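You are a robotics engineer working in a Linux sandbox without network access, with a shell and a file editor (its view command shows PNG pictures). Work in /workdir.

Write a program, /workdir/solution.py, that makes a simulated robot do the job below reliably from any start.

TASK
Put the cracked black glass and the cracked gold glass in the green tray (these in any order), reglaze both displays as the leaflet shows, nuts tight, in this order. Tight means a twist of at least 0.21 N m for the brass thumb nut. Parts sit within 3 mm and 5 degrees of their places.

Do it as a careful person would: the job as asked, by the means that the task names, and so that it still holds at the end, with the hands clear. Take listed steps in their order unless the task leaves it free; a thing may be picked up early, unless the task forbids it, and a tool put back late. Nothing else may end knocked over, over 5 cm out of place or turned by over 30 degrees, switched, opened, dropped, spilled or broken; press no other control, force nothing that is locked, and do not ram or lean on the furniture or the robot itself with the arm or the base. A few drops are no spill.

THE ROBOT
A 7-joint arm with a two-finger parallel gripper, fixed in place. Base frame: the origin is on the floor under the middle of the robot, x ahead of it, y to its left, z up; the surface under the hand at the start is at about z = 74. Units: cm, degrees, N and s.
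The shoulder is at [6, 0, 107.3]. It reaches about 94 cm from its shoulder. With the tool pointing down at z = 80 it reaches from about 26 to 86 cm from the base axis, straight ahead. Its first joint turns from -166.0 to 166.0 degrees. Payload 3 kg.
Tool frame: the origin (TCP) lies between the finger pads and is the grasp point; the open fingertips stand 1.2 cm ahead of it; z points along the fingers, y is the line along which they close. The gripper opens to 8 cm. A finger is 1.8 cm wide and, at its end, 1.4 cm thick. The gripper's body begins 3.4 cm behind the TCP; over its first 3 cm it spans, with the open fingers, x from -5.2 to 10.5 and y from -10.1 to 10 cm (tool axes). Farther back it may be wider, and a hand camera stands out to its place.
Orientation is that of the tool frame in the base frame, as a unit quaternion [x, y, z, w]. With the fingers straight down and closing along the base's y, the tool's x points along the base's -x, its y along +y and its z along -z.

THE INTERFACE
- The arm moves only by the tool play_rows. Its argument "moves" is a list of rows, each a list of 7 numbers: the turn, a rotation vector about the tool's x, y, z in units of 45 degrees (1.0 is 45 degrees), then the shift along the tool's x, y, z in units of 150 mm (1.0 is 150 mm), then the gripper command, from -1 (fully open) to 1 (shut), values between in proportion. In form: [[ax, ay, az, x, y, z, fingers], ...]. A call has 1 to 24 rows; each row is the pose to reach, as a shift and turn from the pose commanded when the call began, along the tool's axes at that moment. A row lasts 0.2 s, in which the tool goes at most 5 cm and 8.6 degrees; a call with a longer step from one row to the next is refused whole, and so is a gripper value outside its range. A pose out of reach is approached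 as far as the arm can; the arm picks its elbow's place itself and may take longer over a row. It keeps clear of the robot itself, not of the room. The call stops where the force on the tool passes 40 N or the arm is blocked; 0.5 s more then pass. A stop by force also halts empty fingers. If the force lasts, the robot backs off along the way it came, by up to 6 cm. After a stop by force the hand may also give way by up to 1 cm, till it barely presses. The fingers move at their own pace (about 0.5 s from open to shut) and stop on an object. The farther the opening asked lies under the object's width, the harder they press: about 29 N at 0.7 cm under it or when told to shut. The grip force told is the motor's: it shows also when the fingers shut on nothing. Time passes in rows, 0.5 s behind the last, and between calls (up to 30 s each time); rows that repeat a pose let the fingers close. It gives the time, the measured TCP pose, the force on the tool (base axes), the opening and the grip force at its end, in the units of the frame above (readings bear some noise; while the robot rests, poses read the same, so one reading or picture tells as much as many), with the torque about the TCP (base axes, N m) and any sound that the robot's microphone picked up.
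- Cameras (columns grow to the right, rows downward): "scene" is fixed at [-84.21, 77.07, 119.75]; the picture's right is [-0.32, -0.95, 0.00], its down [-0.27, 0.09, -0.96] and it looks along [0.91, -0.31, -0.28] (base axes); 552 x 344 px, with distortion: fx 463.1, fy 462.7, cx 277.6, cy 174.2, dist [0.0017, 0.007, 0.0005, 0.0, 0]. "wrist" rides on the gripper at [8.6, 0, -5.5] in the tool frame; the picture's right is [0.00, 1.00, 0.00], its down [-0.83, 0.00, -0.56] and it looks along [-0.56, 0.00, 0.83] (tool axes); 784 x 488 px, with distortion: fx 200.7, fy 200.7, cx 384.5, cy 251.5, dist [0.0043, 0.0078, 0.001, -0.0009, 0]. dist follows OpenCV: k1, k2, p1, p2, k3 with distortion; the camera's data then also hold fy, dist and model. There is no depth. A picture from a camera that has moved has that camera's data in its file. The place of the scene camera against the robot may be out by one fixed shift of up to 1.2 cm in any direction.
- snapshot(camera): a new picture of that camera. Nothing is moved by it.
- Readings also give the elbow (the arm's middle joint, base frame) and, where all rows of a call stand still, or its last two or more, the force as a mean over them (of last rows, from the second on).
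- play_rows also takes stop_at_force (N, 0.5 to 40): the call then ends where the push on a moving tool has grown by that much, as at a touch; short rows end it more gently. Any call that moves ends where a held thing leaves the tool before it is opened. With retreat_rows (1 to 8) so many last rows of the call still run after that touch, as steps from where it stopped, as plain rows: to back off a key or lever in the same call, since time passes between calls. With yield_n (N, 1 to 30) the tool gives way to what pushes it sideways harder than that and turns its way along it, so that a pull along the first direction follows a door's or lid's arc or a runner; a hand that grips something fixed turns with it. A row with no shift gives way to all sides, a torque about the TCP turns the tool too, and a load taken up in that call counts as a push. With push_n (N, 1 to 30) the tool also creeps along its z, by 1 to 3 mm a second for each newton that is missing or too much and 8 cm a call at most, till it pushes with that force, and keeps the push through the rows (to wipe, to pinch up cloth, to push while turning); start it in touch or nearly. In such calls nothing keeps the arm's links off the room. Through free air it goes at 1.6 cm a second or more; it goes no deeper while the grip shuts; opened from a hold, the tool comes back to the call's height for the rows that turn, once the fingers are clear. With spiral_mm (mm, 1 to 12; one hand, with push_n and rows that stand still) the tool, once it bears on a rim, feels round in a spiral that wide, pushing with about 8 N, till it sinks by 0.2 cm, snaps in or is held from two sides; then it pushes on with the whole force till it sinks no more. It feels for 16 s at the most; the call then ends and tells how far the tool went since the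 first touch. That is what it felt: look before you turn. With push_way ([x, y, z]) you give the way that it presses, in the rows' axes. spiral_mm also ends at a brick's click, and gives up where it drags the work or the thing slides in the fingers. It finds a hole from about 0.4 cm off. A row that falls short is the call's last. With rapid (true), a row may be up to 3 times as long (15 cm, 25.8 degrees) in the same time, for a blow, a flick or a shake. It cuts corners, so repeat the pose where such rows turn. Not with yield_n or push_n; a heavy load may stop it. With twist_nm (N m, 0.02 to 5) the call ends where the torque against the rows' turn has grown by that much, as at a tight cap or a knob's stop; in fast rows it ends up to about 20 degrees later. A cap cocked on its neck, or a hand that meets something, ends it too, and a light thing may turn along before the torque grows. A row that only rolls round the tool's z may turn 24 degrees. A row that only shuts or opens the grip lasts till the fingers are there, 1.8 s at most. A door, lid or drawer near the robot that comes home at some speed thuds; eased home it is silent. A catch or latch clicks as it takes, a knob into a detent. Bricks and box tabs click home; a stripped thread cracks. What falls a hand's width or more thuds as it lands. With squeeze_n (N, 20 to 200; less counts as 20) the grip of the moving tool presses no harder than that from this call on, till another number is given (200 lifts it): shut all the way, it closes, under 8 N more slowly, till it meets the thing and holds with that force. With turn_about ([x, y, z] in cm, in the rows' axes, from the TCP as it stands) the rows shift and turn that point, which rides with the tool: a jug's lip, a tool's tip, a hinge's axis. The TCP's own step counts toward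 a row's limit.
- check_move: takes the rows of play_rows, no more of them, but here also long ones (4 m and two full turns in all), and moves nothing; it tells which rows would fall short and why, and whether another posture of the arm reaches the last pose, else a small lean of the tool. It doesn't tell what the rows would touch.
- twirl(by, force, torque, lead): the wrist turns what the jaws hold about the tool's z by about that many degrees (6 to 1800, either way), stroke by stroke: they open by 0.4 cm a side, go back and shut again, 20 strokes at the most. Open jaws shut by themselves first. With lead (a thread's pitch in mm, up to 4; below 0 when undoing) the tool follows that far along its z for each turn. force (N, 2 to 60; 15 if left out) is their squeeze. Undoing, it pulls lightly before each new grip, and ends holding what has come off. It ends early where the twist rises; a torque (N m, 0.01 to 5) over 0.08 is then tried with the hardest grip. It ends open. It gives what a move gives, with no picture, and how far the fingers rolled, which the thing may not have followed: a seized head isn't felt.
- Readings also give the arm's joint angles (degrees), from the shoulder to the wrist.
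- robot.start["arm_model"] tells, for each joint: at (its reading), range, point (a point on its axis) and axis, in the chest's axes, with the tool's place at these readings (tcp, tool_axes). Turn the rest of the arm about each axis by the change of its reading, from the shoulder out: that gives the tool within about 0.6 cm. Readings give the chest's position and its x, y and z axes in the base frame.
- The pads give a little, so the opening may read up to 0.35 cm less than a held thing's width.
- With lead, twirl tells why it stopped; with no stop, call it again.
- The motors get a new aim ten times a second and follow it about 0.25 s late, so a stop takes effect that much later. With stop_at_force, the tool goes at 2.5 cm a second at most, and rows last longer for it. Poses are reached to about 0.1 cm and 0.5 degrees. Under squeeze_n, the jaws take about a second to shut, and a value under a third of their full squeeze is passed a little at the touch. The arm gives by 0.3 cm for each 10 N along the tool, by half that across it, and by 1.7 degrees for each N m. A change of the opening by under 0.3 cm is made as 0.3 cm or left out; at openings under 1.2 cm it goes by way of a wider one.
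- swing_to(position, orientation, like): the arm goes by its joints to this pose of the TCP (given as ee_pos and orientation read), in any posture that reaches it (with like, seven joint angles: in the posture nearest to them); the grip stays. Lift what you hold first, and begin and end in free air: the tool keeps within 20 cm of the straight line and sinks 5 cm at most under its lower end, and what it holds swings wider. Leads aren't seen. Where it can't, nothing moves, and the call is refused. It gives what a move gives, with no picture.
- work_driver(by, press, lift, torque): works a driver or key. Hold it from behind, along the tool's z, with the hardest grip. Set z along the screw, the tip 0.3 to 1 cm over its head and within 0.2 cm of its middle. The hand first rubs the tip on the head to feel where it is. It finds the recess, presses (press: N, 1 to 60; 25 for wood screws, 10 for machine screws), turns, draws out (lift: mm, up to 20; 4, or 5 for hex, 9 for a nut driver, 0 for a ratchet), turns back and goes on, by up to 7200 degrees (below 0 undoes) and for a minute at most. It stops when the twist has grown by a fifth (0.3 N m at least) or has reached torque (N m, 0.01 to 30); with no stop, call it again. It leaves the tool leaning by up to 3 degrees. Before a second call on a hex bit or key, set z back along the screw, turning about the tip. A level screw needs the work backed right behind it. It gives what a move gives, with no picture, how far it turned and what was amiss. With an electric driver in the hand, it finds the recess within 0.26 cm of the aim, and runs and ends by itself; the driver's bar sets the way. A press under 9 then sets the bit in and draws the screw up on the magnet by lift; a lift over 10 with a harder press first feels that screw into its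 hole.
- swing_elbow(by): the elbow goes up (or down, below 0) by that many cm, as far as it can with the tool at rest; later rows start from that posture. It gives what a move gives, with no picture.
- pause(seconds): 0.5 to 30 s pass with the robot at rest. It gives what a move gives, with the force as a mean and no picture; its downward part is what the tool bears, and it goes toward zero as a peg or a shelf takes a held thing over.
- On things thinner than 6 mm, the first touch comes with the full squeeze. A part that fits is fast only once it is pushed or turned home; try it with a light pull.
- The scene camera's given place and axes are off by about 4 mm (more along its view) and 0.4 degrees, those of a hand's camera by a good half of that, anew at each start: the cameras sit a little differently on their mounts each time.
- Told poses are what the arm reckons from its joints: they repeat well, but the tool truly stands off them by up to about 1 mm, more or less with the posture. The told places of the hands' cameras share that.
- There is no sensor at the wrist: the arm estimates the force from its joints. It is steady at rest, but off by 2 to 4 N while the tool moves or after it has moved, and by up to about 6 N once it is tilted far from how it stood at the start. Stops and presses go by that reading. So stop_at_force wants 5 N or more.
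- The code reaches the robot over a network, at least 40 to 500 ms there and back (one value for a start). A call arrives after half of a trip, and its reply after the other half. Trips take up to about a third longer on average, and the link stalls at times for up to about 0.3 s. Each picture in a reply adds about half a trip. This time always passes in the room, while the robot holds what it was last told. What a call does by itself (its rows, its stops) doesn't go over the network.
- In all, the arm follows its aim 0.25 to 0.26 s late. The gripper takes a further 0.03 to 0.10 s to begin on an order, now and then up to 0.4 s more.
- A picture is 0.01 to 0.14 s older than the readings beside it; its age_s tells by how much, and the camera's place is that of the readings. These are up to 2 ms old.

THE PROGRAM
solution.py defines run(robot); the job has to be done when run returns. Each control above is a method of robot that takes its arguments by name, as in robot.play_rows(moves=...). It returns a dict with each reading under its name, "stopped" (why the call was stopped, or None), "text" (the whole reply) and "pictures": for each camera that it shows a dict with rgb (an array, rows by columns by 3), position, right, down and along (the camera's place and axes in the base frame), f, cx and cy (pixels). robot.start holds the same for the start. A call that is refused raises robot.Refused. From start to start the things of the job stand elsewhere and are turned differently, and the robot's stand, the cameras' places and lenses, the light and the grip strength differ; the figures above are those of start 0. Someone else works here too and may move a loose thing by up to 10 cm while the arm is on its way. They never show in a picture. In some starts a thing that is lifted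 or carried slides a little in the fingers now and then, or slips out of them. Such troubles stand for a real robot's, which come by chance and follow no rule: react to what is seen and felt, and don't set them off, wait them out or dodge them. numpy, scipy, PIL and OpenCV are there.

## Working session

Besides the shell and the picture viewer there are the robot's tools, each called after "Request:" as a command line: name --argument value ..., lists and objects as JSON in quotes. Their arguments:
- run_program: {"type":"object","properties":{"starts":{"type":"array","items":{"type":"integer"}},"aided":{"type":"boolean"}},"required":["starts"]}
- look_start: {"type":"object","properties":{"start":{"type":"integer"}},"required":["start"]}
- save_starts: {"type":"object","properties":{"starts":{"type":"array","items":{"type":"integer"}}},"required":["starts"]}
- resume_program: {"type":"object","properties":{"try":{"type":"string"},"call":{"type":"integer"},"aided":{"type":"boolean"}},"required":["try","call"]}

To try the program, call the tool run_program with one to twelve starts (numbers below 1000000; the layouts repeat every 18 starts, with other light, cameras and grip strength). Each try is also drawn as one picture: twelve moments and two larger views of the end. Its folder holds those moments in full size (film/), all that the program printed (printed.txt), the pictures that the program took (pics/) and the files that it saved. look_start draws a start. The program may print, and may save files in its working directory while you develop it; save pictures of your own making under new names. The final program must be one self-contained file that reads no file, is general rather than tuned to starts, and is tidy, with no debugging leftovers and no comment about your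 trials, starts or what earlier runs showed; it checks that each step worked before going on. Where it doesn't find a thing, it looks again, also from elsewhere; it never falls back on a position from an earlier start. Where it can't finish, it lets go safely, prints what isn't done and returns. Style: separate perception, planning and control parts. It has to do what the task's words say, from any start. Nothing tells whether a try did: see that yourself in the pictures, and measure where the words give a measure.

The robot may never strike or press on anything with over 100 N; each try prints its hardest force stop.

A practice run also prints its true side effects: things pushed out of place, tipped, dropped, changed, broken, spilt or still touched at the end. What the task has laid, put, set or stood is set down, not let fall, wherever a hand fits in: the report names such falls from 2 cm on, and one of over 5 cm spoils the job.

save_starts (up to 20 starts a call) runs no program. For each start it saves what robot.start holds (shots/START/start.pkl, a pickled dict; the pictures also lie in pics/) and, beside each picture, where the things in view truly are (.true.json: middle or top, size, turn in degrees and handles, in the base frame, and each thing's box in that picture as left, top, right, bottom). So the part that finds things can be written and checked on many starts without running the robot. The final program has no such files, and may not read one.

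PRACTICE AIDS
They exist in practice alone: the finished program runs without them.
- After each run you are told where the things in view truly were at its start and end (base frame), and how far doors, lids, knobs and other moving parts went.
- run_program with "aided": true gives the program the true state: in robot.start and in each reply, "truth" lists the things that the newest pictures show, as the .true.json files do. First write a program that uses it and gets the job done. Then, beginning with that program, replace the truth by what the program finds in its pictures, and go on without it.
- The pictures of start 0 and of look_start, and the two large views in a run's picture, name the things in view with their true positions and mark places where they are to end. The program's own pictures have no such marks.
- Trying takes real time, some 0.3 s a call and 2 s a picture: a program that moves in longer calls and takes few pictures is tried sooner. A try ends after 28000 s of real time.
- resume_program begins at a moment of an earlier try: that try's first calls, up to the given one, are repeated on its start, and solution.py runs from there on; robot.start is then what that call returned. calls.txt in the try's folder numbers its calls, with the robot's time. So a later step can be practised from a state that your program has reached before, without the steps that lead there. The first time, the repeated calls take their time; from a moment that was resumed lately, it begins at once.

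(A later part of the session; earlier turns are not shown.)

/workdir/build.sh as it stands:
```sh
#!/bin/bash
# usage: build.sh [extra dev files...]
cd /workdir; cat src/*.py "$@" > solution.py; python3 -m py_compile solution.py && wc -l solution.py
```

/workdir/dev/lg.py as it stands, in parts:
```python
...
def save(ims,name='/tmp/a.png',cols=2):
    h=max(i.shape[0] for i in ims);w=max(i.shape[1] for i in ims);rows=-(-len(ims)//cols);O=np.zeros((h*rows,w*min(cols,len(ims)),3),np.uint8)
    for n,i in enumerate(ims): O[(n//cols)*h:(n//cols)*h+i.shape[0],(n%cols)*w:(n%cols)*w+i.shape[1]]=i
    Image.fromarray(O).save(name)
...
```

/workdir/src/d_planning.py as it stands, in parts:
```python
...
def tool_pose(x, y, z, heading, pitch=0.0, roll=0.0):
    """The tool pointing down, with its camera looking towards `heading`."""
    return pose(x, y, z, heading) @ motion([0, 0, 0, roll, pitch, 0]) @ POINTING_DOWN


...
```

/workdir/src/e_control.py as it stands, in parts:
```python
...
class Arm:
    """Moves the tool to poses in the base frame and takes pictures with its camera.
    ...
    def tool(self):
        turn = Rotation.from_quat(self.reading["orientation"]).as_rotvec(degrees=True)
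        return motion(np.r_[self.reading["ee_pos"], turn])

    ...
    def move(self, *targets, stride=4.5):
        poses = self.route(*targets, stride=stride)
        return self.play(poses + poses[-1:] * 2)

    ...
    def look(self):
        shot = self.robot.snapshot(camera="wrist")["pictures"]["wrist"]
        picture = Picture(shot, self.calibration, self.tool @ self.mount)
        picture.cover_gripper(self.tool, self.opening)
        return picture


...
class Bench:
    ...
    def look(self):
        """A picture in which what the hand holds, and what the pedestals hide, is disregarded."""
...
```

Request:
resume_program --try "069_start700" --call 3

```text
start 700: the program ran to its end; ended at 37 s after 20 calls; force stops 0; side effects: none; picture: runs/080_start700/film.png
truly, at the start (base frame, cm): cracked black glass middle [9.5, 57.2, 76.8], turned -50.0 degrees; scrap top [25.1, 69.7, 74.4], turned -43.0 degrees; cracked gold glass middle [15.4, 50.1, 76.8], turned -50.0 degrees; bare display middle [8.3, 56.2, 76.6], turned -50.0 degrees; new white glass middle [40.8, 21.0, 76.6], turned -31.0 degrees; orange press pad middle [-0.4, 61.9, 76.7], turned -36.0 degrees; black guide bar middle [49.5, 56.4, 74.7], turned 109.0 degrees; bare display middle [14.2, 49.1, 76.6], turned -50.0 degrees; new white glass middle [48.7, 16.3, 76.6], turned -31.0 degrees; orange press pad middle [9.3, 75.3, 76.7], turned -71.0 degrees; black guide bar middle [28.9, 32.3, 74.7], turned 140.0 degrees; clear press plate middle [61.4, 31.6, 75.7], turned -45.0 degrees; brass thumb nut middle [57.0, 13.2, 74.7], turned -40.0 degrees; brass thumb nut middle [52.6, 9.0, 74.7], turned 116.0 degrees; press pad rest middle [-0.4, 61.9, 75.2], turned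 -36.0 degrees
truly, at the end (base frame, cm): cracked black glass middle [9.5, 57.2, 76.8], turned -50.0 degrees; scrap top [25.1, 69.7, 74.4], turned -43.0 degrees; cracked gold glass middle [15.4, 50.1, 76.8], turned -50.0 degrees; bare display middle [8.3, 56.2, 76.6], turned -50.0 degrees; new white glass middle [40.8, 21.0, 76.6], turned -31.0 degrees; orange press pad middle [-0.4, 61.9, 76.7], turned -36.0 degrees; black guide bar middle [49.5, 56.4, 74.7], turned 109.0 degrees; bare display middle [14.2, 49.1, 76.6], turned -50.0 degrees; new white glass middle [48.7, 16.3, 76.6], turned -31.0 degrees; orange press pad middle [9.3, 75.3, 76.7], turned -71.0 degrees; black guide bar middle [28.9, 32.3, 74.7], turned 140.0 degrees; clear press plate middle [61.4, 31.6, 75.7], turned -45.0 degrees; brass thumb nut middle [57.0, 13.2, 74.7], turned -40.0 degrees; brass thumb nut middle [52.6, 9.0, 74.7], turned 116.0 degrees; new glass rest middle [44.7, 18.6, 75.2], turned -31.0 degrees; bonding mould middle [35.6, 44.3, 76.8], turned -45.0 degrees
```

```bash
cd /workdir && cat runs/080*/o.txt
```

```text
90 140 -8 OK
90 135 -20 OK
90 125 -30  row 6, 7 (row 6: joint 1, 2 at its end (1 is at the shoulder); short by 27.4 cm and 0.0 degrees; AP)
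90 150 0 OK
45 140 -8 OK
45 135 -20 OK
45 125 -30  row 4, 5, 6, 7 (row 4: joint 2, 7 at its end (1 is at the shoulder); short by 2.2 cm and 0.0 degrees; AP)
45 150 0 OK
go [-25.  38. 112.] [55.0, -31.6, 63.7, 123.1, 29.3, 74.1, 16.2] [-7.79, -6.68, 136.1] None
go [-38.  25. 115.] [65.7, -38.6, 67.7, 115.8, 35.6, 82.5, 32.9] [-8.11, -12.59, 134.02] None
go [-40.   5. 120.] [87.4, -52.1, 57.9, 115.4, 42.3, 96.5, 47.9] [-2.01, -21.91, 130.2] None
go [-28. -12. 135.] [104.8, -59.8, 38.3, 101.4, 40.4, 124.2, 62.2] [7.22, -24.51, 128.81] None
go [  6.   -8.  140.1] [128.3, -73.9, 4.5, 105.7, 8.3, 148.1, 46.6] [22.91, -22.39, 124.0] None
go [ 22.4  -5.6 134.4] [142.0, -88.1, -5.0, 109.5, -12.3, 158.3, 40.5] [31.09, -18.71, 116.6] stopped in row 6: the arm was blocked (forearm on something outside); the commanded pose is now the measured one
go [ 21.9  -4.6 134.8] [142.1, -87.0, -5.4, 109.9, -12.8, 157.1, 40.2] [31.0, -18.5, 117.2] stopped in row 2: the arm was blocked; the commanded pose is now the measured one
elbow [ 21.9  -4.6 134.8] [29.3, -63.1, -12.3, 120.8, -13.5, 121.4, -73.2] [-14.51, -13.51, 128.8] None
travel [35.1 47.  98.1] [22.2, 8.6, 36.7, 123.9, -6.8, 49.4, 12.8] [14.61, 8.8, 137.59] None
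travel [-4.9 60.2 90. ] [63.0, 29.7, 39.7, 112.5, -26.0, 46.9, 67.2] [10.91, 21.3, 131.6] None
travel [56.8 12.7 89.8] [1.5, 11.6, 12.3, 132.6, -3.7, 36.2, -33.2] [20.18, 2.09, 136.61] None
```

```bash
cd /workdir && cat > /tmp/t1.py <<'E'

def run(robot):
    st = robot.start; st.setdefault('arm_model', dict(point=[[5.97, 0, 0]]))
    if 'wrist' not in (st.get('pictures') or {}): st['pictures'] = robot.snapshot(camera='wrist')['pictures']
    arm = Arm(robot); out = open('o.txt', 'w')
    for t in (tool_pose(45, 25, 112, 90), tool_pose(35, 35, 120, 190), tool_pose(25, 35, 125, 200, -45), tool_pose(20, 35, 130, 200, -75), tool_pose(20, 35, 130, 200, -45), tool_pose(15, 50, 130, 240, -45), tool_pose(12, 45, 130, 240, -80)):
        print(arm.move(t), arm.tool[:3, 3], arm.reading['joint angles'], arm.reading['elbow'], file=out, flush=True)
        arm.look()
E
./build.sh /tmp/t1.py; tail -2 runs/080*/calls.txt
```

```text
1903 solution.py
22 31.2 s play_rows
23 36.6 s play_rows
```

Request:
resume_program --try "068_start704" --call 1

```text
start 704: the program ran to its end; ended at 22 s after 14 calls; force stops 0; side effects: none; picture: runs/081_start704/film.png
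truly, at the start (base frame, cm): cracked black glass middle [6.6, 49.7, 76.8], turned -34.0 degrees; scrap top [27.3, 62.1, 74.4], turned -156.0 degrees; cracked gold glass middle [14.2, 44.5, 76.8], turned -34.0 degrees; bare display middle [5.7, 48.4, 76.6], turned -34.0 degrees; new white glass middle [39.5, 15.4, 76.6], turned -53.0 degrees; orange press pad middle [0.5, 56.5, 76.7], turned -42.0 degrees; black guide bar middle [47.3, 49.5, 74.7], turned -81.0 degrees; bare display middle [13.3, 43.2, 76.6], turned -34.0 degrees; new white glass middle [45.0, 8.1, 76.6], turned -53.0 degrees; orange press pad middle [13.2, 71.5, 76.7], turned -37.0 degrees; black guide bar middle [20.4, 30.3, 74.7], turned -16.0 degrees; clear press plate middle [66.1, 26.0, 75.7], turned 150.0 degrees; brass thumb nut middle [57.7, 16.3, 74.7], turned -131.0 degrees; brass thumb nut middle [50.9, 21.1, 74.7], turned 175.0 degrees; display rest middle [9.5, 45.8, 75.2], turned -34.0 degrees; press pad rest middle [0.5, 56.5, 75.2], turned -42.0 degrees
truly, at the end (base frame, cm): cracked black glass middle [6.6, 49.7, 76.8], turned -34.0 degrees; scrap top [27.3, 62.1, 74.4], turned -156.0 degrees; cracked gold glass middle [14.2, 44.5, 76.8], turned -34.0 degrees; bare display middle [5.7, 48.4, 76.6], turned -34.0 degrees; new white glass middle [39.5, 15.4, 76.6], turned -53.0 degrees; orange press pad middle [0.5, 56.5, 76.7], turned -42.0 degrees; black guide bar middle [47.3, 49.5, 74.7], turned -81.0 degrees; bare display middle [13.3, 43.2, 76.6], turned -34.0 degrees; new white glass middle [45.0, 8.1, 76.6], turned -53.0 degrees; orange press pad middle [13.2, 71.5, 76.7], turned -37.0 degrees; black guide bar middle [20.4, 30.3, 74.7], turned -16.0 degrees; clear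 press plate middle [66.1, 26.0, 75.7], turned 150.0 degrees; brass thumb nut middle [57.7, 16.3, 74.7], turned -131.0 degrees; brass thumb nut middle [50.9, 21.1, 74.7], turned 175.0 degrees
```

```bash
cd /workdir && cat runs/081*/o.txt; python3 - <<'E'
exec(open('/workdir/dev/lg.py').read())
fs=sorted(glob.glob('/workdir/runs/081*/pics/*wrist.png'))[-5:]
print(fs)
save([np.asarray(Image.open(f).convert('RGB')) for f in fs[:2]+fs[3:]])
E
```

```text
None [ 45.04  25.05 111.98] [71.2, -20.2, -34.8, 128.9, -12.0, 68.5, -47.6] [9.0, -5.9, 139.32]
None [ 35.01  35.   120.02] [94.3, -24.8, -36.1, 119.7, -14.6, 81.1, -126.9] [11.37, -6.79, 138.8]
None [ 24.98  35.03 125.04] [99.3, -6.8, -47.6, 99.2, 21.7, 122.5, -140.7] [11.7, 2.8, 139.29]
None [ 20.02  34.99 129.97] [94.8, 3.6, -50.3, 95.9, 48.2, 146.7, -132.7] [11.7, 7.7, 138.49]
None [ 19.98  35.03 129.99] [103.5, -13.2, -44.3, 98.0, 24.0, 124.1, -129.4] [11.89, -0.11, 139.41]
None [ 15.04  49.46 129.91] [81.6, 40.9, -29.2, 25.2, 39.3, 159.5, -155.8] [13.8, 25.3, 126.52]
None [ 11.97  44.97 130.06] [63.9, 33.0, 9.5, 55.8, 48.7, 165.4, -124.9] [15.38, 22.19, 129.39]
['/workdir/runs/081_start704/pics/008_wrist.png', '/workdir/runs/081_start704/pics/011_wrist.png', '/workdir/runs/081_start704/pics/013_wrist.png', '/workdir/runs/081_start704/pics/016_wrist.png', '/workdir/runs/081_start704/pics/018_wrist.png']
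```

View /tmp/a.png

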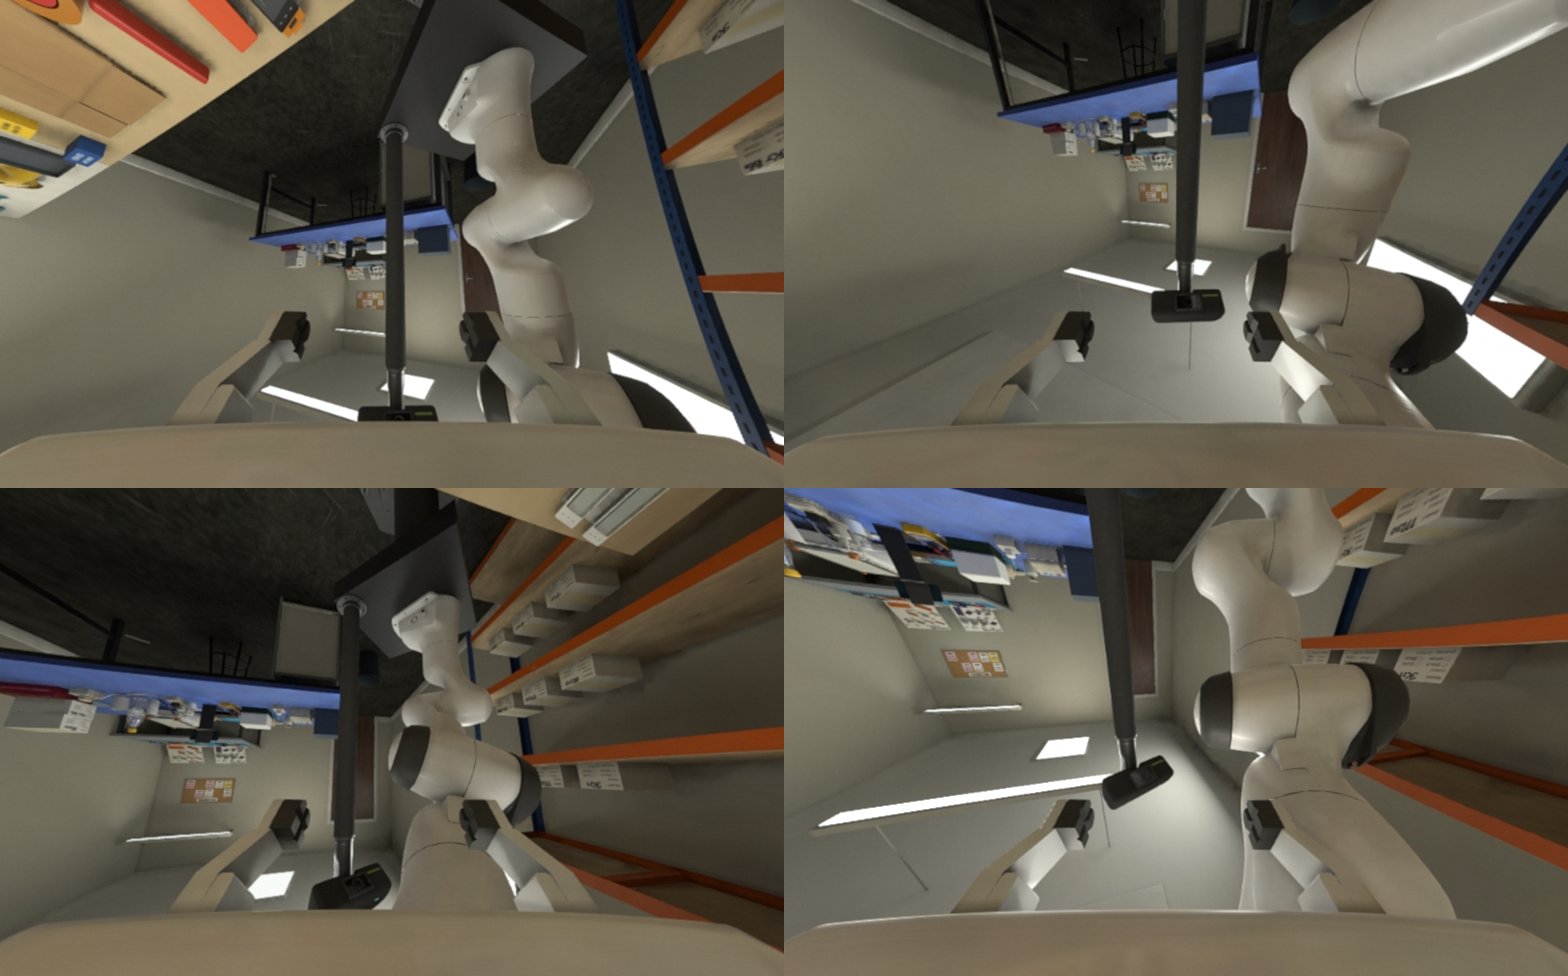

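```bash
cd /workdir; ls; wc -l src/*.py; cat build.sh; ls runs | tail -20; cat /tmp/t1.py
```

```text
__pycache__
build.sh
dev
pics
runs
shots
solution.py
src
start0
   83 src/a_head.py
  256 src/b_parts.py
  341 src/c_perception.py
  400 src/d_planning.py
  661 src/e_control.py
  154 src/f_job.py
 1895 total
#!/bin/bash
# usage: build.sh [extra dev files...]
cd /workdir; cat src/*.py "$@" > solution.py; python3 -m py_compile solution.py && wc -l solution.py
068_start706
068_start707
068_start708
068_start709
068_start710
068_start711
069_start700
070_start703
070_start710
070_start711
071_start711
072_start711
074_start700
075_start700
076_start700
077_start700
078_start700
079_start700
080_start700
081_start704

def run(robot):
    st = robot.start; st.setdefault('arm_model', dict(point=[[5.97, 0, 0]]))
    if 'wrist' not in (st.get('pictures') or {}): st['pictures'] = robot.snapshot(camera='wrist')['pictures']
    arm = Arm(robot); out = open('o.txt', 'w')
    for t in (tool_pose(45, 25, 112, 90), tool_pose(35, 35, 120, 190), tool_pose(25, 35, 125, 200, -45), tool_pose(20, 35, 130, 200, -75), tool_pose(20, 35, 130, 200, -45), tool_pose(15, 50, 130, 240, -45), tool_pose(12, 45, 130, 240, -80)):
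        print(arm.move(t), arm.tool[:3, 3], arm.reading['joint angles'], arm.reading['elbow'], file=out, flush=True)
        arm.look()
```

```bash
cd /workdir; cat src/a_head.py; cat src/e_control.py
```

```text
"""Scrap two cracked glasses and reglaze both displays in the bonding mould.

The file has five parts: geometry helpers, the catalogue of parts, perception,
planning and control; the job at the end ties them together.
Lengths are in cm, angles in degrees and poses are 4 x 4 matrices in the base frame.
"""
from dataclasses import dataclass, field, replace
from functools import cached_property
from itertools import combinations, islice, product

import cv2
import numpy as np
from scipy.ndimage import gaussian_filter1d
from scipy.optimize import least_squares, linprog
from scipy.spatial.transform import Rotation


# ============================================================================
# Geometry
# ============================================================================

def pose(x=0.0, y=0.0, z=0.0, yaw=0.0):
    """A level pose."""
    return motion([x, y, z, 0.0, 0.0, yaw])


def motion(step):
    """The pose of a shift and a rotation vector."""
    result = np.eye(4)
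    result[:3, :3] = Rotation.from_rotvec(np.radians(step[3:])).as_matrix()
    result[:3, 3] = step[:3]
    return result


def step_between(start, end):
    """The shift and rotation vector from one pose to another, in the axes of the first."""
    change = np.linalg.solve(start, end)
    return np.r_[change[:3, 3], np.degrees(Rotation.from_matrix(change[:3, :3]).as_rotvec())]


def transform(frame, points):
    return np.asarray(points, float) @ frame[:3, :3].T + frame[:3, 3]


def raised(frame, height):
    return pose(z=height) @ frame


def yaw_of(frame):
    return np.degrees(np.arctan2(frame[1, 0] - frame[0, 1], frame[0, 0] + frame[1, 1]))


def tilt_of(frame):
    return np.degrees(np.arccos(np.clip(frame[2, 2], -1.0, 1.0)))


def levelled(frame):
    return pose(*frame[:3, 3], yaw_of(frame))


def unit(angle):
    return pose(yaw=angle)[:2, 0]


def apart(first, second):
    """The distance between two poses, seen from above."""
    return float(np.hypot(*(first[:2, 3] - second[:2, 3])))


def wrap(angle, period=360.0):
    return (angle + period / 2) % period - period / 2


def box(x, y, z):
    """The corners of a box that is given by three ranges."""
    return np.array([(a, b, c) for a in x for b in y for c in z], float)


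def grid(x, y, z, spacing):
    """Points all over a level rectangle that is given by two ranges."""
    xs, ys = (np.linspace(*ends, int(np.ptp(ends) / spacing) + 2) for ends in (x, y))
    return box(xs, ys, (z,))



# ============================================================================
# Control
# ============================================================================

class Unfinished(Exception):
    """A step of the job cannot be done."""


class Arm:
    """Moves the tool to poses in the base frame and takes pictures with its camera.

    Each move returns why the robot stopped early, or None.
    """
    WIDEST = 8.0

    def __init__(self, robot):
        self.robot = robot
        self.reading = robot.start
        self.kinematics = Kinematics(robot.start)
        self.calibration = Calibration()
        self.mount = np.linalg.solve(self.tool, camera_pose(robot.start["pictures"]["wrist"]))
        self.asked_opening = self.WIDEST
        self.aim = self.tool      # the pose that the robot was last told; its rows count from there

    @property
    def tool(self):
        turn = Rotation.from_quat(self.reading["orientation"]).as_rotvec(degrees=True)
        return motion(np.r_[self.reading["ee_pos"], turn])

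    @property
    def opening(self):
        return self.reading["grip_width"]

    def play(self, poses, **options):
        fingers = 1 - 2 * self.asked_opening / self.WIDEST
        for first in range(0, len(poses), 24):
            batch = poses[first:first + 24]
            steps = [step_between(self.aim, p) for p in batch]
            rows = [[*map(float, s[3:] / 45), *map(float, s[:3] / 15), float(fingers)] for s in steps]
            self.reading = self.robot.play_rows(moves=rows, **options)
            lag = step_between(batch[-1], self.tool)
            shift, turn = np.linalg.norm(lag.reshape(2, 3), axis=1)
            followed = shift < 0.14 and turn < 0.7 and not self.reading["stopped"]
            self.aim = batch[-1] @ motion(0.3 * lag) if followed else self.tool
            if self.reading["stopped"] or shift > 1.5 or turn > 3:
                return self.reading["stopped"] or "the arm fell short"
        return None

    def route(self, *targets, stride=4.5):
        return self.kinematics.path(self.tool, -self.reading["joint angles"][6], targets, stride)

    def move(self, *targets, stride=4.5):
        poses = self.route(*targets, stride=stride)
        return self.play(poses + poses[-1:] * 2)

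    def travel(self, target, ceiling, stride=4.5):
        """Go up to the height `ceiling`, across, and gently down to a pose."""
        start = self.tool
        over = at_height(target, max(ceiling, target[2, 3]))
        if apart(start, target) < 1.5 and np.linalg.norm(step_between(start, target)[3:]) < 8:
            return self.move(at_height(target, max(start[2, 3], target[2, 3])), target, stride=1.5)
        stopped = self.move(at_height(start, max(ceiling, start[2, 3])), over, stride=stride)
        return stopped or (self.move(target, stride=1.5) if over[2, 3] > target[2, 3] else None)

    def settle(self, target):
        """Take out what is left of the way to a pose, in hops too long for the motors to ignore."""
        for _ in range(3):
            error = step_between(self.tool, target)
            if np.linalg.norm(error[:3]) < 0.04 and np.linalg.norm(error[3:]) < 0.2:
                break
            stopped = self.move(raised(target, 0.3), raised(target, 0.3), target, stride=1.0)
            if stopped:
                return stopped
        return None

    def lower(self, target, force=7.0, stride=0.24):
        """Go slowly to a pose nearby; a touch ends the move."""
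        start = self.tool
        step = step_between(start, target)
        count = max(1, int(np.linalg.norm(step[:3]) / stride))
        poses = [start @ motion(step * k / count) for k in range(1, count + 1)]
        return self.play(poses + [target] * 2, stop_at_force=force)

    def feel_way_down(self):
        """Press lightly and circle, till what is held finds its studs and sinks."""
        return self.play([self.aim] * 3, push_n=6, spiral_mm=2, push_way=[float(-z) for z in self.tool[2, :3]])

    def rub(self, shift):
        """Move sideways while pressing lightly down."""
        return self.play([pose(*shift * k / 24) @ self.aim for k in range(1, 25)], push_n=6, stop_at_force=15)

    def lift(self, height):
        return self.move(raised(self.tool, height), stride=1.0)

    def set_opening(self, opening):
        self.asked_opening = float(np.clip(opening, 0, self.WIDEST))
        return self.play([self.aim] * 3)

    def twirl(self, angle, squeeze, torque, pitch):
        self.reading = self.robot.twirl(by=float(angle), force=squeeze, torque=torque, lead=10 * pitch)
        self.aim, self.asked_opening = self.tool, self.opening
        return self.reading["stopped"]

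    def squeeze(self, force):
        """Shut the jaws with a force, as far as they are strong enough."""
        self.asked_opening = 0.0
        self.play([self.aim] * 8, squeeze_n=force)
        corrected = force * force / max(self.reading["gripper_force"], 1.0)
        self.play([self.aim] * 5, squeeze_n=float(min(corrected, 200)))

    def resists_turning(self, force):
        """Turn a many-sided thing; returns whether it stays while the jaws ride up over its corners."""
        start, opening = self.tool, self.asked_opening
        self.squeeze(force)
        readings = [self.opening]
        for angle in range(5, 70, 5):
            if self.play([start @ pose(yaw=angle)] * 3):
                break
            readings.append(self.opening)
        self.set_opening(opening)
        return max(readings - np.minimum.accumulate(readings)) > 0.045

    def look(self):
        shot = self.robot.snapshot(camera="wrist")["pictures"]["wrist"]
        picture = Picture(shot, self.calibration, self.tool @ self.mount)
        picture.cover_gripper(self.tool, self.opening)
        return picture


# How far a pose may be off, in the part's axes: lying flat at a known height, lying anyhow, after a fall.
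FLAT = (0.5, 0.5, 0.04, 0.1, 0.1, 3.0)
ANYHOW = (0.5, 0.5, 0.3, 3.0, 3.0, 3.0)
FALLEN = (1.0, 1.0, 1.0, 12.0, 12.0, 6.0)
CONVINCING, CERTAIN = 0.5, 0.65   # merits of a sighting that is believed, and of one that ends a search


class Bench:
    """What is known of the things on the bench; carries the camera round to find out."""
    # Tool poses in the mould's frame, as the arguments of tool_pose.
    CALIBRATION_VIEWS = [(0, 3, 14, 90), (-10, 4, 12, 90), (-3, 0, 11, 180), (-6, 0, 15, 180, 22),
                         (10, 4, 12, 90), (3, 0, 11, 5), (0, 7, 14, 90, 25),
                         (-5, 3, 13, 90, 0, 22), (5, 3, 13, 90, 0, -22)]
    SURVEYS = [[(28, -8, 24, 90), (0, -8, 24, 90), (-30, -8, 24, 90)],
               [(-36, 0, 20, 110), (-20, -14, 20, 70), (-12, 5, 20, 90),
                (12, 5, 20, 90), (16, -14, 20, 110), (28, 0, 20, 70)]]
    EXTENT = (54, 33)             # of the bench round the mould
    LOOSE_KINDS = (TRAY, NEW_GLASS, PAD, GOLD_GLASS, BAR, NUT, PLATE, BLACK_GLASS)

    def __init__(self, arm):
        self.arm = arm
        self.fixture = Part(MOULD, pose())
        self.leaflets = []
        self.pedestals = []       # the tops of those on which flat parts are supplied
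        self.parts = []

    @property
    def mould(self):
        return self.fixture.pose

    @property
    def surface(self):
        return self.mould @ pose(z=-BASE_HEIGHT)

    def relief(self, without=None, floor=0.0):
        bodies = [(leaflet, LEAFLET.faces) for leaflet in self.leaflets]
        bodies += [(top, PEDESTAL.faces) for top in self.pedestals]
        bodies += [(pose(*(first + second)[:3, 3] / 2, yaw_of(first)), REST_LINK)
                   for first, second in combinations(self.pedestals, 2) if joined(first, second)]
        bodies += [(part.pose, part.kind.faces) for part in [self.fixture, *self.parts]
                   if part is not without and part.hold is None]
        return Relief(bodies, self.surface[2, 3] + floor)

    def planner(self, without=None):
        return Planner(self.relief(without), self.mould, self.arm.kinematics)

    @property
    def load(self):
        """The part in the hand, or None."""
        return next((part for part in self.parts if part.hold is not None), None)

    def go_to(self, target):
        """Bring the tool to a pose, over all that lies on the way, and no higher than that takes."""
        arm, load = self.arm, self.load
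        riders = [finger_points(*sorted([arm.opening, arm.asked_opening])), HAND + [0, 0, 0.5]]
        if load:
            riders.append(transform(load.hold, grid(*load.kind.ranges, -0.6, 1.5)))
        relief, riders = self.relief(floor=TALLEST_PART), np.vstack(riders)
        route = [arm.tool, *arm.route(at_height(target, arm.tool[2, 3]), stride=1.5)]
        room = min(relief.room(transform(tool, riders), 1.0) for tool in route)
        return arm.travel(target, arm.tool[2, 3] - room + (0.6 if load else 1.5), 3.0 if load else 4.5)

    def look(self):
        """A picture in which what the hand holds, and what the pedestals hide, is disregarded."""
        picture, load = self.arm.look(), self.load
        for top in self.pedestals:
            picture.cover(transform(top, PEDESTAL.corners), 1, top[2, 3] - 1.2)
        if load:
            picture.cover(transform(self.arm.tool @ load.hold, load.kind.corners))
        return picture

    def view(self, tool):
        """A picture from a pose, or as near to it as the arm reaches."""
        inwards = (self.arm.kinematics.shoulder - tool[:3, 3]) * [1, 1, 0]
        for share in np.arange(0, 0.4, 0.03):
            nearer = pose(*share * inwards) @ tool
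            if self.arm.kinematics.reaches(nearer):
                self.go_to(nearer)
                break
        return self.look()

    def views_of(self, place, stands=((-4, 90), (4, 90))):
        """Pictures of a place and what is round it, each from so far to its side and with such a heading."""
        x, y, _ = np.linalg.solve(self.mould, place)[:3, 3]
        return [self.view(self.mould @ tool_pose(np.clip(x, -45, 28) + side, np.clip(y + 1, -19, 14), 13, heading))
                for side, heading in stands]

    def survey(self, views):
        return [self.view(self.mould @ tool_pose(*view)) for view in views]

    def under(self, place):
        """The spot of the bench under a pose."""
        return self.surface @ pose(*np.linalg.solve(self.mould, place)[:2, 3])

    def find_mould(self):
        """Find the mould and calibrate the wrist camera on it."""
        for picture in self.distant_pictures():
            score, guess = search(EMPTY_MOULD, [picture], pose(30, 0, BENCH_HEIGHT + BASE_HEIGHT),
                                  (55, 80), count=1, scale=2.0)[0]
            if score < 0.3:
                continue
            self.fixture.pose = guess
            self.arm.move(at_height(self.arm.tool, max(self.arm.tool[2, 3], guess[2, 3] + 24)))
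            sightings = detect(EMPTY_MOULD, [self.view(guess @ tool_pose(0, 3, 22, 90))], guess, (10, 10),
                               (0, -3, 3), (1, 1, 1, 0.01, 0.01, 3))
            if not sightings or sightings[0].merit < 0.4:
                continue
            self.fixture.pose = levelled(sightings[0].pose)
            sighting = calibrate(self.arm.calibration, self.survey(self.CALIBRATION_VIEWS), self.mould)
            if sighting.support > 0.6:
                self.fixture.pose = sighting.pose
                return
        raise Unfinished("the bonding mould was not found")

    def distant_pictures(self):
        yield self.arm.look()
        yield Picture(self.arm.robot.start["pictures"]["scene"], Calibration())
        for bearing in (30, -30, 80, -80):
            self.arm.travel(pose(yaw=bearing) @ tool_pose(42, 0, BENCH_HEIGHT + 34, 0), BENCH_HEIGHT + 34)
            yield self.arm.look()

    def take_stock(self):
        pictures = self.survey(self.SURVEYS[0])
        matches = search(LEAFLET, pictures, self.surface @ pose(-15, 25), (70, 12),
                         turns=np.arange(-21, 22, 1.5), count=6, scale=2.0)
        for score, leaflet in matches:
            if score > 0.25 and all(apart(leaflet, other) > 36 for other in self.leaflets):
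                self.leaflets.append(fit(LEAFLET, leaflet, pictures, (0.01, 0.5, 0.01, 0.01, 0.01, 2)).pose)
        for kind in self.LOOSE_KINDS:
            sightings = detect(kind, pictures, self.surface, self.EXTENT, (kind.height,), FLAT)
            for sighting in self.unexplained(sightings, pictures, CONVINCING)[:kind.count]:
                self.enter(kind, sighting.pose, pictures)

    def enter(self, kind, frame, pictures):
< truncated lines 349-434 >
...ed)
        part.pose = self.settled(part)[0]

    def settled(self, part):
        """A part's pose, level on what is under it if it lies about so; and how far that may be off."""
        relief = self.relief(part)
        if tilt_of(part.pose) > LEANING:
            return relief.emerged(part.kind, part.pose), ANYHOW
        bed = relief.bed(part.kind, part.pose)
        flat = tilt_of(bed) < 1 and abs(part.kind.rise(part.pose, bed)).max() < 0.35
        return (bed, FLAT) if flat else (part.pose, ANYHOW)

    def refresh(self, part, pictures):
        """Correct the pose of a part that is in view; returns by how much, or None if it is not there."""
        guess, spread = self.settled(part)
        kinds = POSTURES[NUT.name] if part.kind.name == NUT.name else [part.kind]
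        sighting = max((fit(kind, guess, pictures, spread, WIDELY) for kind in kinds),
                       key=lambda s: s.merit + 0.05 * (s.kind is part.kind))
        if sighting.merit < 0.8 * CONVINCING:
            return None
        before, part.kind, part.pose = part.pose, sighting.kind, sighting.pose
        if tilt_of(part.pose) > LEANING:
            part.pose = self.settled(part)[0]
        return np.linalg.norm(step_between(before, part.pose)[:3])

    def review_rest(self, near):
        """Measure anew a rest by a pose, on the bare pedestal that shows best; rests stand loose."""
        close = [top for top in self.pedestals if apart(top, near) < 10]
        pictures = self.views_of(near) if close else []
        found = [(sighting, top) for top in close for sighting in detect(PEDESTAL, pictures, top, (3, 3), (0,), FLAT)]
        sighting, top = max(found, key=lambda pair: pair[0].merit, default=(None, None))
        if sighting and sighting.merit > CERTAIN:
            seen = np.linalg.solve(top, sighting.pose)
            change = top @ pose(*seen[:2, 3], yaw=wrap(yaw_of(seen), 180)) @ np.linalg.inv(top)
            self.pedestals = [change @ each if each is top or joined(top, each) else each for each in self.pedestals]

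    def has_moved(self, host, picture):
        """Whether a picture tells against where the tray or the mould is thought to stand."""
        sighting = fit(host.kind, host.pose, [picture], FLAT, WIDELY)
        return sighting.support < 0.17 or host.kind.displacement(host.pose, sighting.pose) > 0.5

    def locate(self, host):
        """Measure anew where the tray or the mould stands; what lies in it goes along."""
        guess = host.pose
        for _ in range(2):
            sighting = fit(host.kind, guess, self.views_of(guess), FLAT, WIDELY)
            if sighting.merit > 0.9 * CONVINCING:
                guess = sighting.pose
                break
            guess = self.look_for(host.kind, guess).pose
        if host.kind.displacement(host.pose, guess) > 0.1:
            change = at_height(levelled(guess), host.pose[2, 3]) @ np.linalg.inv(host.pose)
            for part in [host] + [part for part in self.parts if part.host is host]:
                part.pose = change @ part.pose


class Handler:
    """Picks parts up and sets them down, looking before and after each move that counts."""

    def __init__(self, arm, bench):
        self.arm, self.bench = arm, bench
        self.taken_at = None      # the pose of the part in the hand, and the tool's, as it was taken

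    def transfer(self, part, seat):
        """Bring a part to its seat, from wherever it lies or falls."""
        bench = self.bench
        for attempt in range(12):
            if (not part.kind.righting and self.pick(part, seat.poses(part.kind))
                    and self.place(part, seat) and self.check(part, seat)):
                break
            self.put_back()
            bench.find_again(part, seat.host)
            if not seat.holds(part.kind, part.pose):
                self.make_ready(part, seat)
            elif attempt or not bench.planner(part).grasp(part, seat.poses(part.kind)):
                break
        else:
            raise Unfinished(f"the {part.kind.name} could not be brought into its place")
        part.host = seat.host
        return part

    def make_ready(self, part, seat):
        """Shift or turn a stray part till it lies so that it can be taken."""
        for _ in range(6):
            planner, kind = self.bench.planner(part), part.kind
            goals = planner.perches(kind, self.bench.pedestals) if kind.righting else seat.poses(kind)
            if planner.grasp(part, goals) is None or len(part.misses) > 2:
                stroke = planner.shift(part, goals)
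                if stroke is None:
                    return
                self.shove(part, stroke)
            elif not kind.righting:
                return
            elif self.pick(part, goals):
                self.turn_over(part, goals)
            self.put_back()
            self.bench.find_again(part, seat.host)

    def shove(self, part, stroke):
        """Drag or push a part, if it is still seen in its place when the fingers are over it."""
        arm, bench = self.arm, self.bench
        arm.asked_opening = stroke.opening
        change = None if bench.go_to(raised(stroke.tool, 4)) else bench.refresh(part, [arm.look()])
        if change is not None and change < 0.7 and not arm.move(raised(stroke.tool, 2.0), stride=1.0):
            if stroke.bearing:
                arm.lower(raised(stroke.tool, -0.5), force=5, stride=0.12)
                arm.rub(stroke.shift)
            elif not arm.lower(stroke.tool):
                arm.lower(pose(*stroke.shift) @ stroke.tool, force=10)
            part.pose = pose(*stroke.shift) @ part.pose
            part.drags.append(stroke.shift / np.linalg.norm(stroke.shift))
            part.misses.clear()
        arm.lift(4)
        bench.review_rest(part.pose)

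    def turn_over(self, part, perches):
        """Set the part in the hand on a pedestal and roll it upright there."""
        arm, bench, kind = self.arm, self.bench, part.kind
        perch = bench.planner().goal(part, perches) if self.measure_hold(part) else None
        if perch is None or not self.set_down(part, part.tool_for(perch, self.drop(part, perch))):
            return
        if not kind.righting.turns or bench.refresh(part, [arm.look()]) is None or part.kind is not kind:
            return
        span, turns = kind.righting.span, turns_at(kind, at_height(levelled(part.pose), perch[2, 3]))
        arm.asked_opening = span + 1.0
        bench.go_to(raised(turns[0][0], 2.5))
        for start, *way, end in turns:
            if not (arm.move(raised(start, 0.3), stride=1.0) or arm.settle(raised(start, 0.3)) or arm.lower(start)):
                arm.set_opening(span - 0.8)
                gripped = abs(arm.opening - span) < 0.45
                if gripped and not arm.move(raised(start, 0.8), *way, raised(end, 0.8), stride=1.0):
                    arm.lower(end, stride=0.12)
            arm.set_opening(span + 1.0)
        arm.move(raised(arm.tool, 4), tool_pose(*raised(arm.tool, 7)[:3, 3], heading_of(arm.tool)))
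        part.kind = OTHER_FACE.get(kind, kind)

    def pick(self, part, goals):
        """Take a part so that it can be set down at one of the goals; returns whether it is in the hand."""
        arm, bench, grip = self.arm, self.bench, part.kind.grip
        grasp, picture = self.approach(part, goals)
        if grasp is None:
            return False
        tool = part.pose @ grasp.tool
        over = raised(tool, 0.5 + part.kind.size[2] - min(grip.tips, 0))
        if not (arm.lower(over, force=10, stride=0.4) or arm.settle(over)):
            arm.lower(tool, force=10, stride=0.14)
        change = bench.refresh(part, [picture, arm.look()])
        part.misses.append(tool)
        if change is None or change > 0.35 or arm.tool[2, 3] > tool[2, 3] + 0.45:
            arm.lift(4)
            return False
        arm.set_opening(grip.span - 0.8)
        if abs(arm.opening - grip.span) > 0.45:
            self.let_go(part)
            return False
        self.taken_at, part.handled = (part.pose, arm.tool), True
        contact = arm.tool @ pose(z=0.8)
        part.hold = pose(z=0.8) @ motion([0, 0, 0, grasp.roll, 0, 0]) @ np.linalg.solve(contact, part.pose)
        part.hold[1, 3] = 0.0
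        clear = pose(*way_out(bench.mould, part)) @ arm.tool
        if apart(clear, arm.tool):
            arm.move(raised(clear, 0.1), stride=0.5)
        arm.lift(1)
        if self.holds(part):
            part.misses.clear()
        return part.hold is not None

    def approach(self, part, goals):
        """Bring the open fingers over a part; returns the grasp and the picture that confirms it."""
        arm, bench, kind = self.arm, self.bench, part.kind
        for _ in range(4):
            grasp = bench.planner(part).grasp(part, goals)
            if grasp is None:
                break
            arm.asked_opening = grasp.opening
            if bench.go_to(raised(part.pose @ grasp.tool, 3.5 - min(kind.grip.tips, 0))):
                part.misses.append(part.pose @ grasp.tool)
                break
            picture = arm.look()
            change = bench.refresh(part, [picture])
            if change is None or part.kind is not kind:
                break
            if change < 0.3:
                return grasp, picture
        return None, None

    def holds(self, part):
        """Whether the part is still between the fingers; if not, it is taken to lie under them."""
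        if part.hold is not None:
            part.pose = self.arm.tool @ part.hold
            if self.arm.opening < part.kind.grip.span - 0.5:
                print(f"The {part.kind.name} has slipped from the fingers.")
                part.hold = None
        return part.hold is not None

    def measure_hold(self, part):
        """See how the part sits in the fingers now; returns whether it still does."""
        if not self.holds(part):
            return False
        tool = self.arm.tool
        contact = pose(*transform(tool, (0, 0, 0.4)), heading_of(tool))
        sighting = track(part.kind, part.pose, [self.arm.look()], contact)
        if sighting.merit > 0.6 * CONVINCING:
            part.hold, part.pose = np.linalg.solve(tool, sighting.pose), sighting.pose
        return True

    def carry(self, part, seat):
        """Bring the part in the hand over its seat; returns the pose it is to take there, or None."""
        bench = self.bench
        for located in (False, True):
            goal = bench.planner().goal(part, seat.poses(part.kind))
            if goal is None:
                return None
            bench.go_to(part.tool_for(goal, seat.guided + 2.0))
            if not self.measure_hold(part):
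                return None
            if located or not bench.has_moved(seat.host, bench.look()):
                return goal
            bench.locate(seat.host)

    def place(self, part, seat):
        """Bring the part in the hand into its seat and let go of it; returns whether that was done."""
        arm = self.arm
        goal = self.carry(part, seat)
        if goal is None:
            return False
        caught = []
        for _ in range(12):
            aim = goal @ pose(*nudge(caught))
            if not self.hover(part, aim, max(seat.guided, self.drop(part, aim)) + 0.3):
                return False
            drop = self.drop(part, aim)
            if drop > HIGHEST_RELEASE:
                return False
            if caught and seat.walled and drop < seat.guided - 0.3:
                self.lead_in(part, aim, seat.guided)
            arm.lower(part.tool_for(aim, drop))
            if seat.studded and self.holds(part) and part.pose[2, 3] > aim[2, 3] + drop + 0.25:
                arm.feel_way_down()
            if not self.measure_hold(part):
                return False
            if not seat.holds(part.kind, part.pose, drop + 0.06):
                caught.append(np.linalg.solve(goal, part.pose))
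            elif drop < seat.guided or part.kind.displacement(goal, part.pose) < 0.3 * seat.slack[0]:
                self.let_go(part)
                return True
            arm.lift(max(goal[2, 3] + seat.guided + 0.6 - part.pose[2, 3], 0.6))
        return False

    def drop(self, part, goal):
        """How far over its goal the part is when the fingers can go no lower."""
        return self.bench.planner().release(part.kind, part.tool_for(goal))[0]

    def hover(self, part, goal, height):
        """Hold the part exactly over a pose, by what the camera sees of it."""
        self.arm.move(part.tool_for(goal, height), stride=1.0)
        for _ in range(3):
            if not self.measure_hold(part):
                return False
            target = part.tool_for(goal, height)
            correction = np.linalg.norm(step_between(self.arm.tool, target)[:3])
            self.arm.settle(target)
            if correction < 0.2:
                break
        return self.holds(part)

    def lead_in(self, part, goal, rim):
        """Bring a flat part into a tight pocket, the end nearer to the fingers first."""
        end = np.copysign(1, np.linalg.inv(part.hold)[1, 3])
        over, dipped, pushed, level = map(part.tool_for, slanted_way(part.kind, goal, rim, end))
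        if not (self.arm.move(over, stride=1.0) or self.arm.lower(dipped)):
            self.arm.move(pushed, level, stride=0.25)

    def let_go(self, part):
        self.arm.set_opening(max(self.arm.opening, part.kind.grip.span + 2 * RELEASE_GAP))
        part.hold = None
        clear = self.arm.tool @ pose(z=-2)
        self.arm.move(clear, raised(clear, 2), stride=1.0)

    def set_down(self, part, tool):
        """Let go of the part in the hand at a pose of the tool; returns whether it got that far."""
        self.bench.go_to(raised(tool, 2.5))
        if not self.holds(part):
            return False
        self.arm.lower(tool, stride=0.14)
        self.holds(part)
        self.let_go(part)
        return True

    def put_back(self):
        """Set what is in the hand down where it was taken from."""
        part = self.bench.load
        if part and self.holds(part):
            origin, tool = self.taken_at
            shift = origin[:2, 3] - (tool @ part.hold)[:2, 3]
            self.set_down(part, pose(*shift) @ tool)

    def check(self, part, seat):
        """Whether a part that was let go lies in its seat."""
        arm, bench = self.arm, self.bench
        pictures, aside = [arm.look()], raised(arm.tool @ motion([1.5, 2.0, 0, 0, 0, 0]), 3)
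        if bench.has_moved(seat.host, pictures[0]):
            bench.locate(seat.host)
        for last in (False, True):
            sighting = fit(part.kind, at_height(part.pose, seat.pose[2, 3]), pictures, ANYHOW)
            if sighting.merit > 0.8 * CONVINCING and seat.holds(part.kind, sighting.pose):
                part.pose = sighting.pose
                return True
            if not last:
                pictures.append(bench.view(aside))
        return False
```

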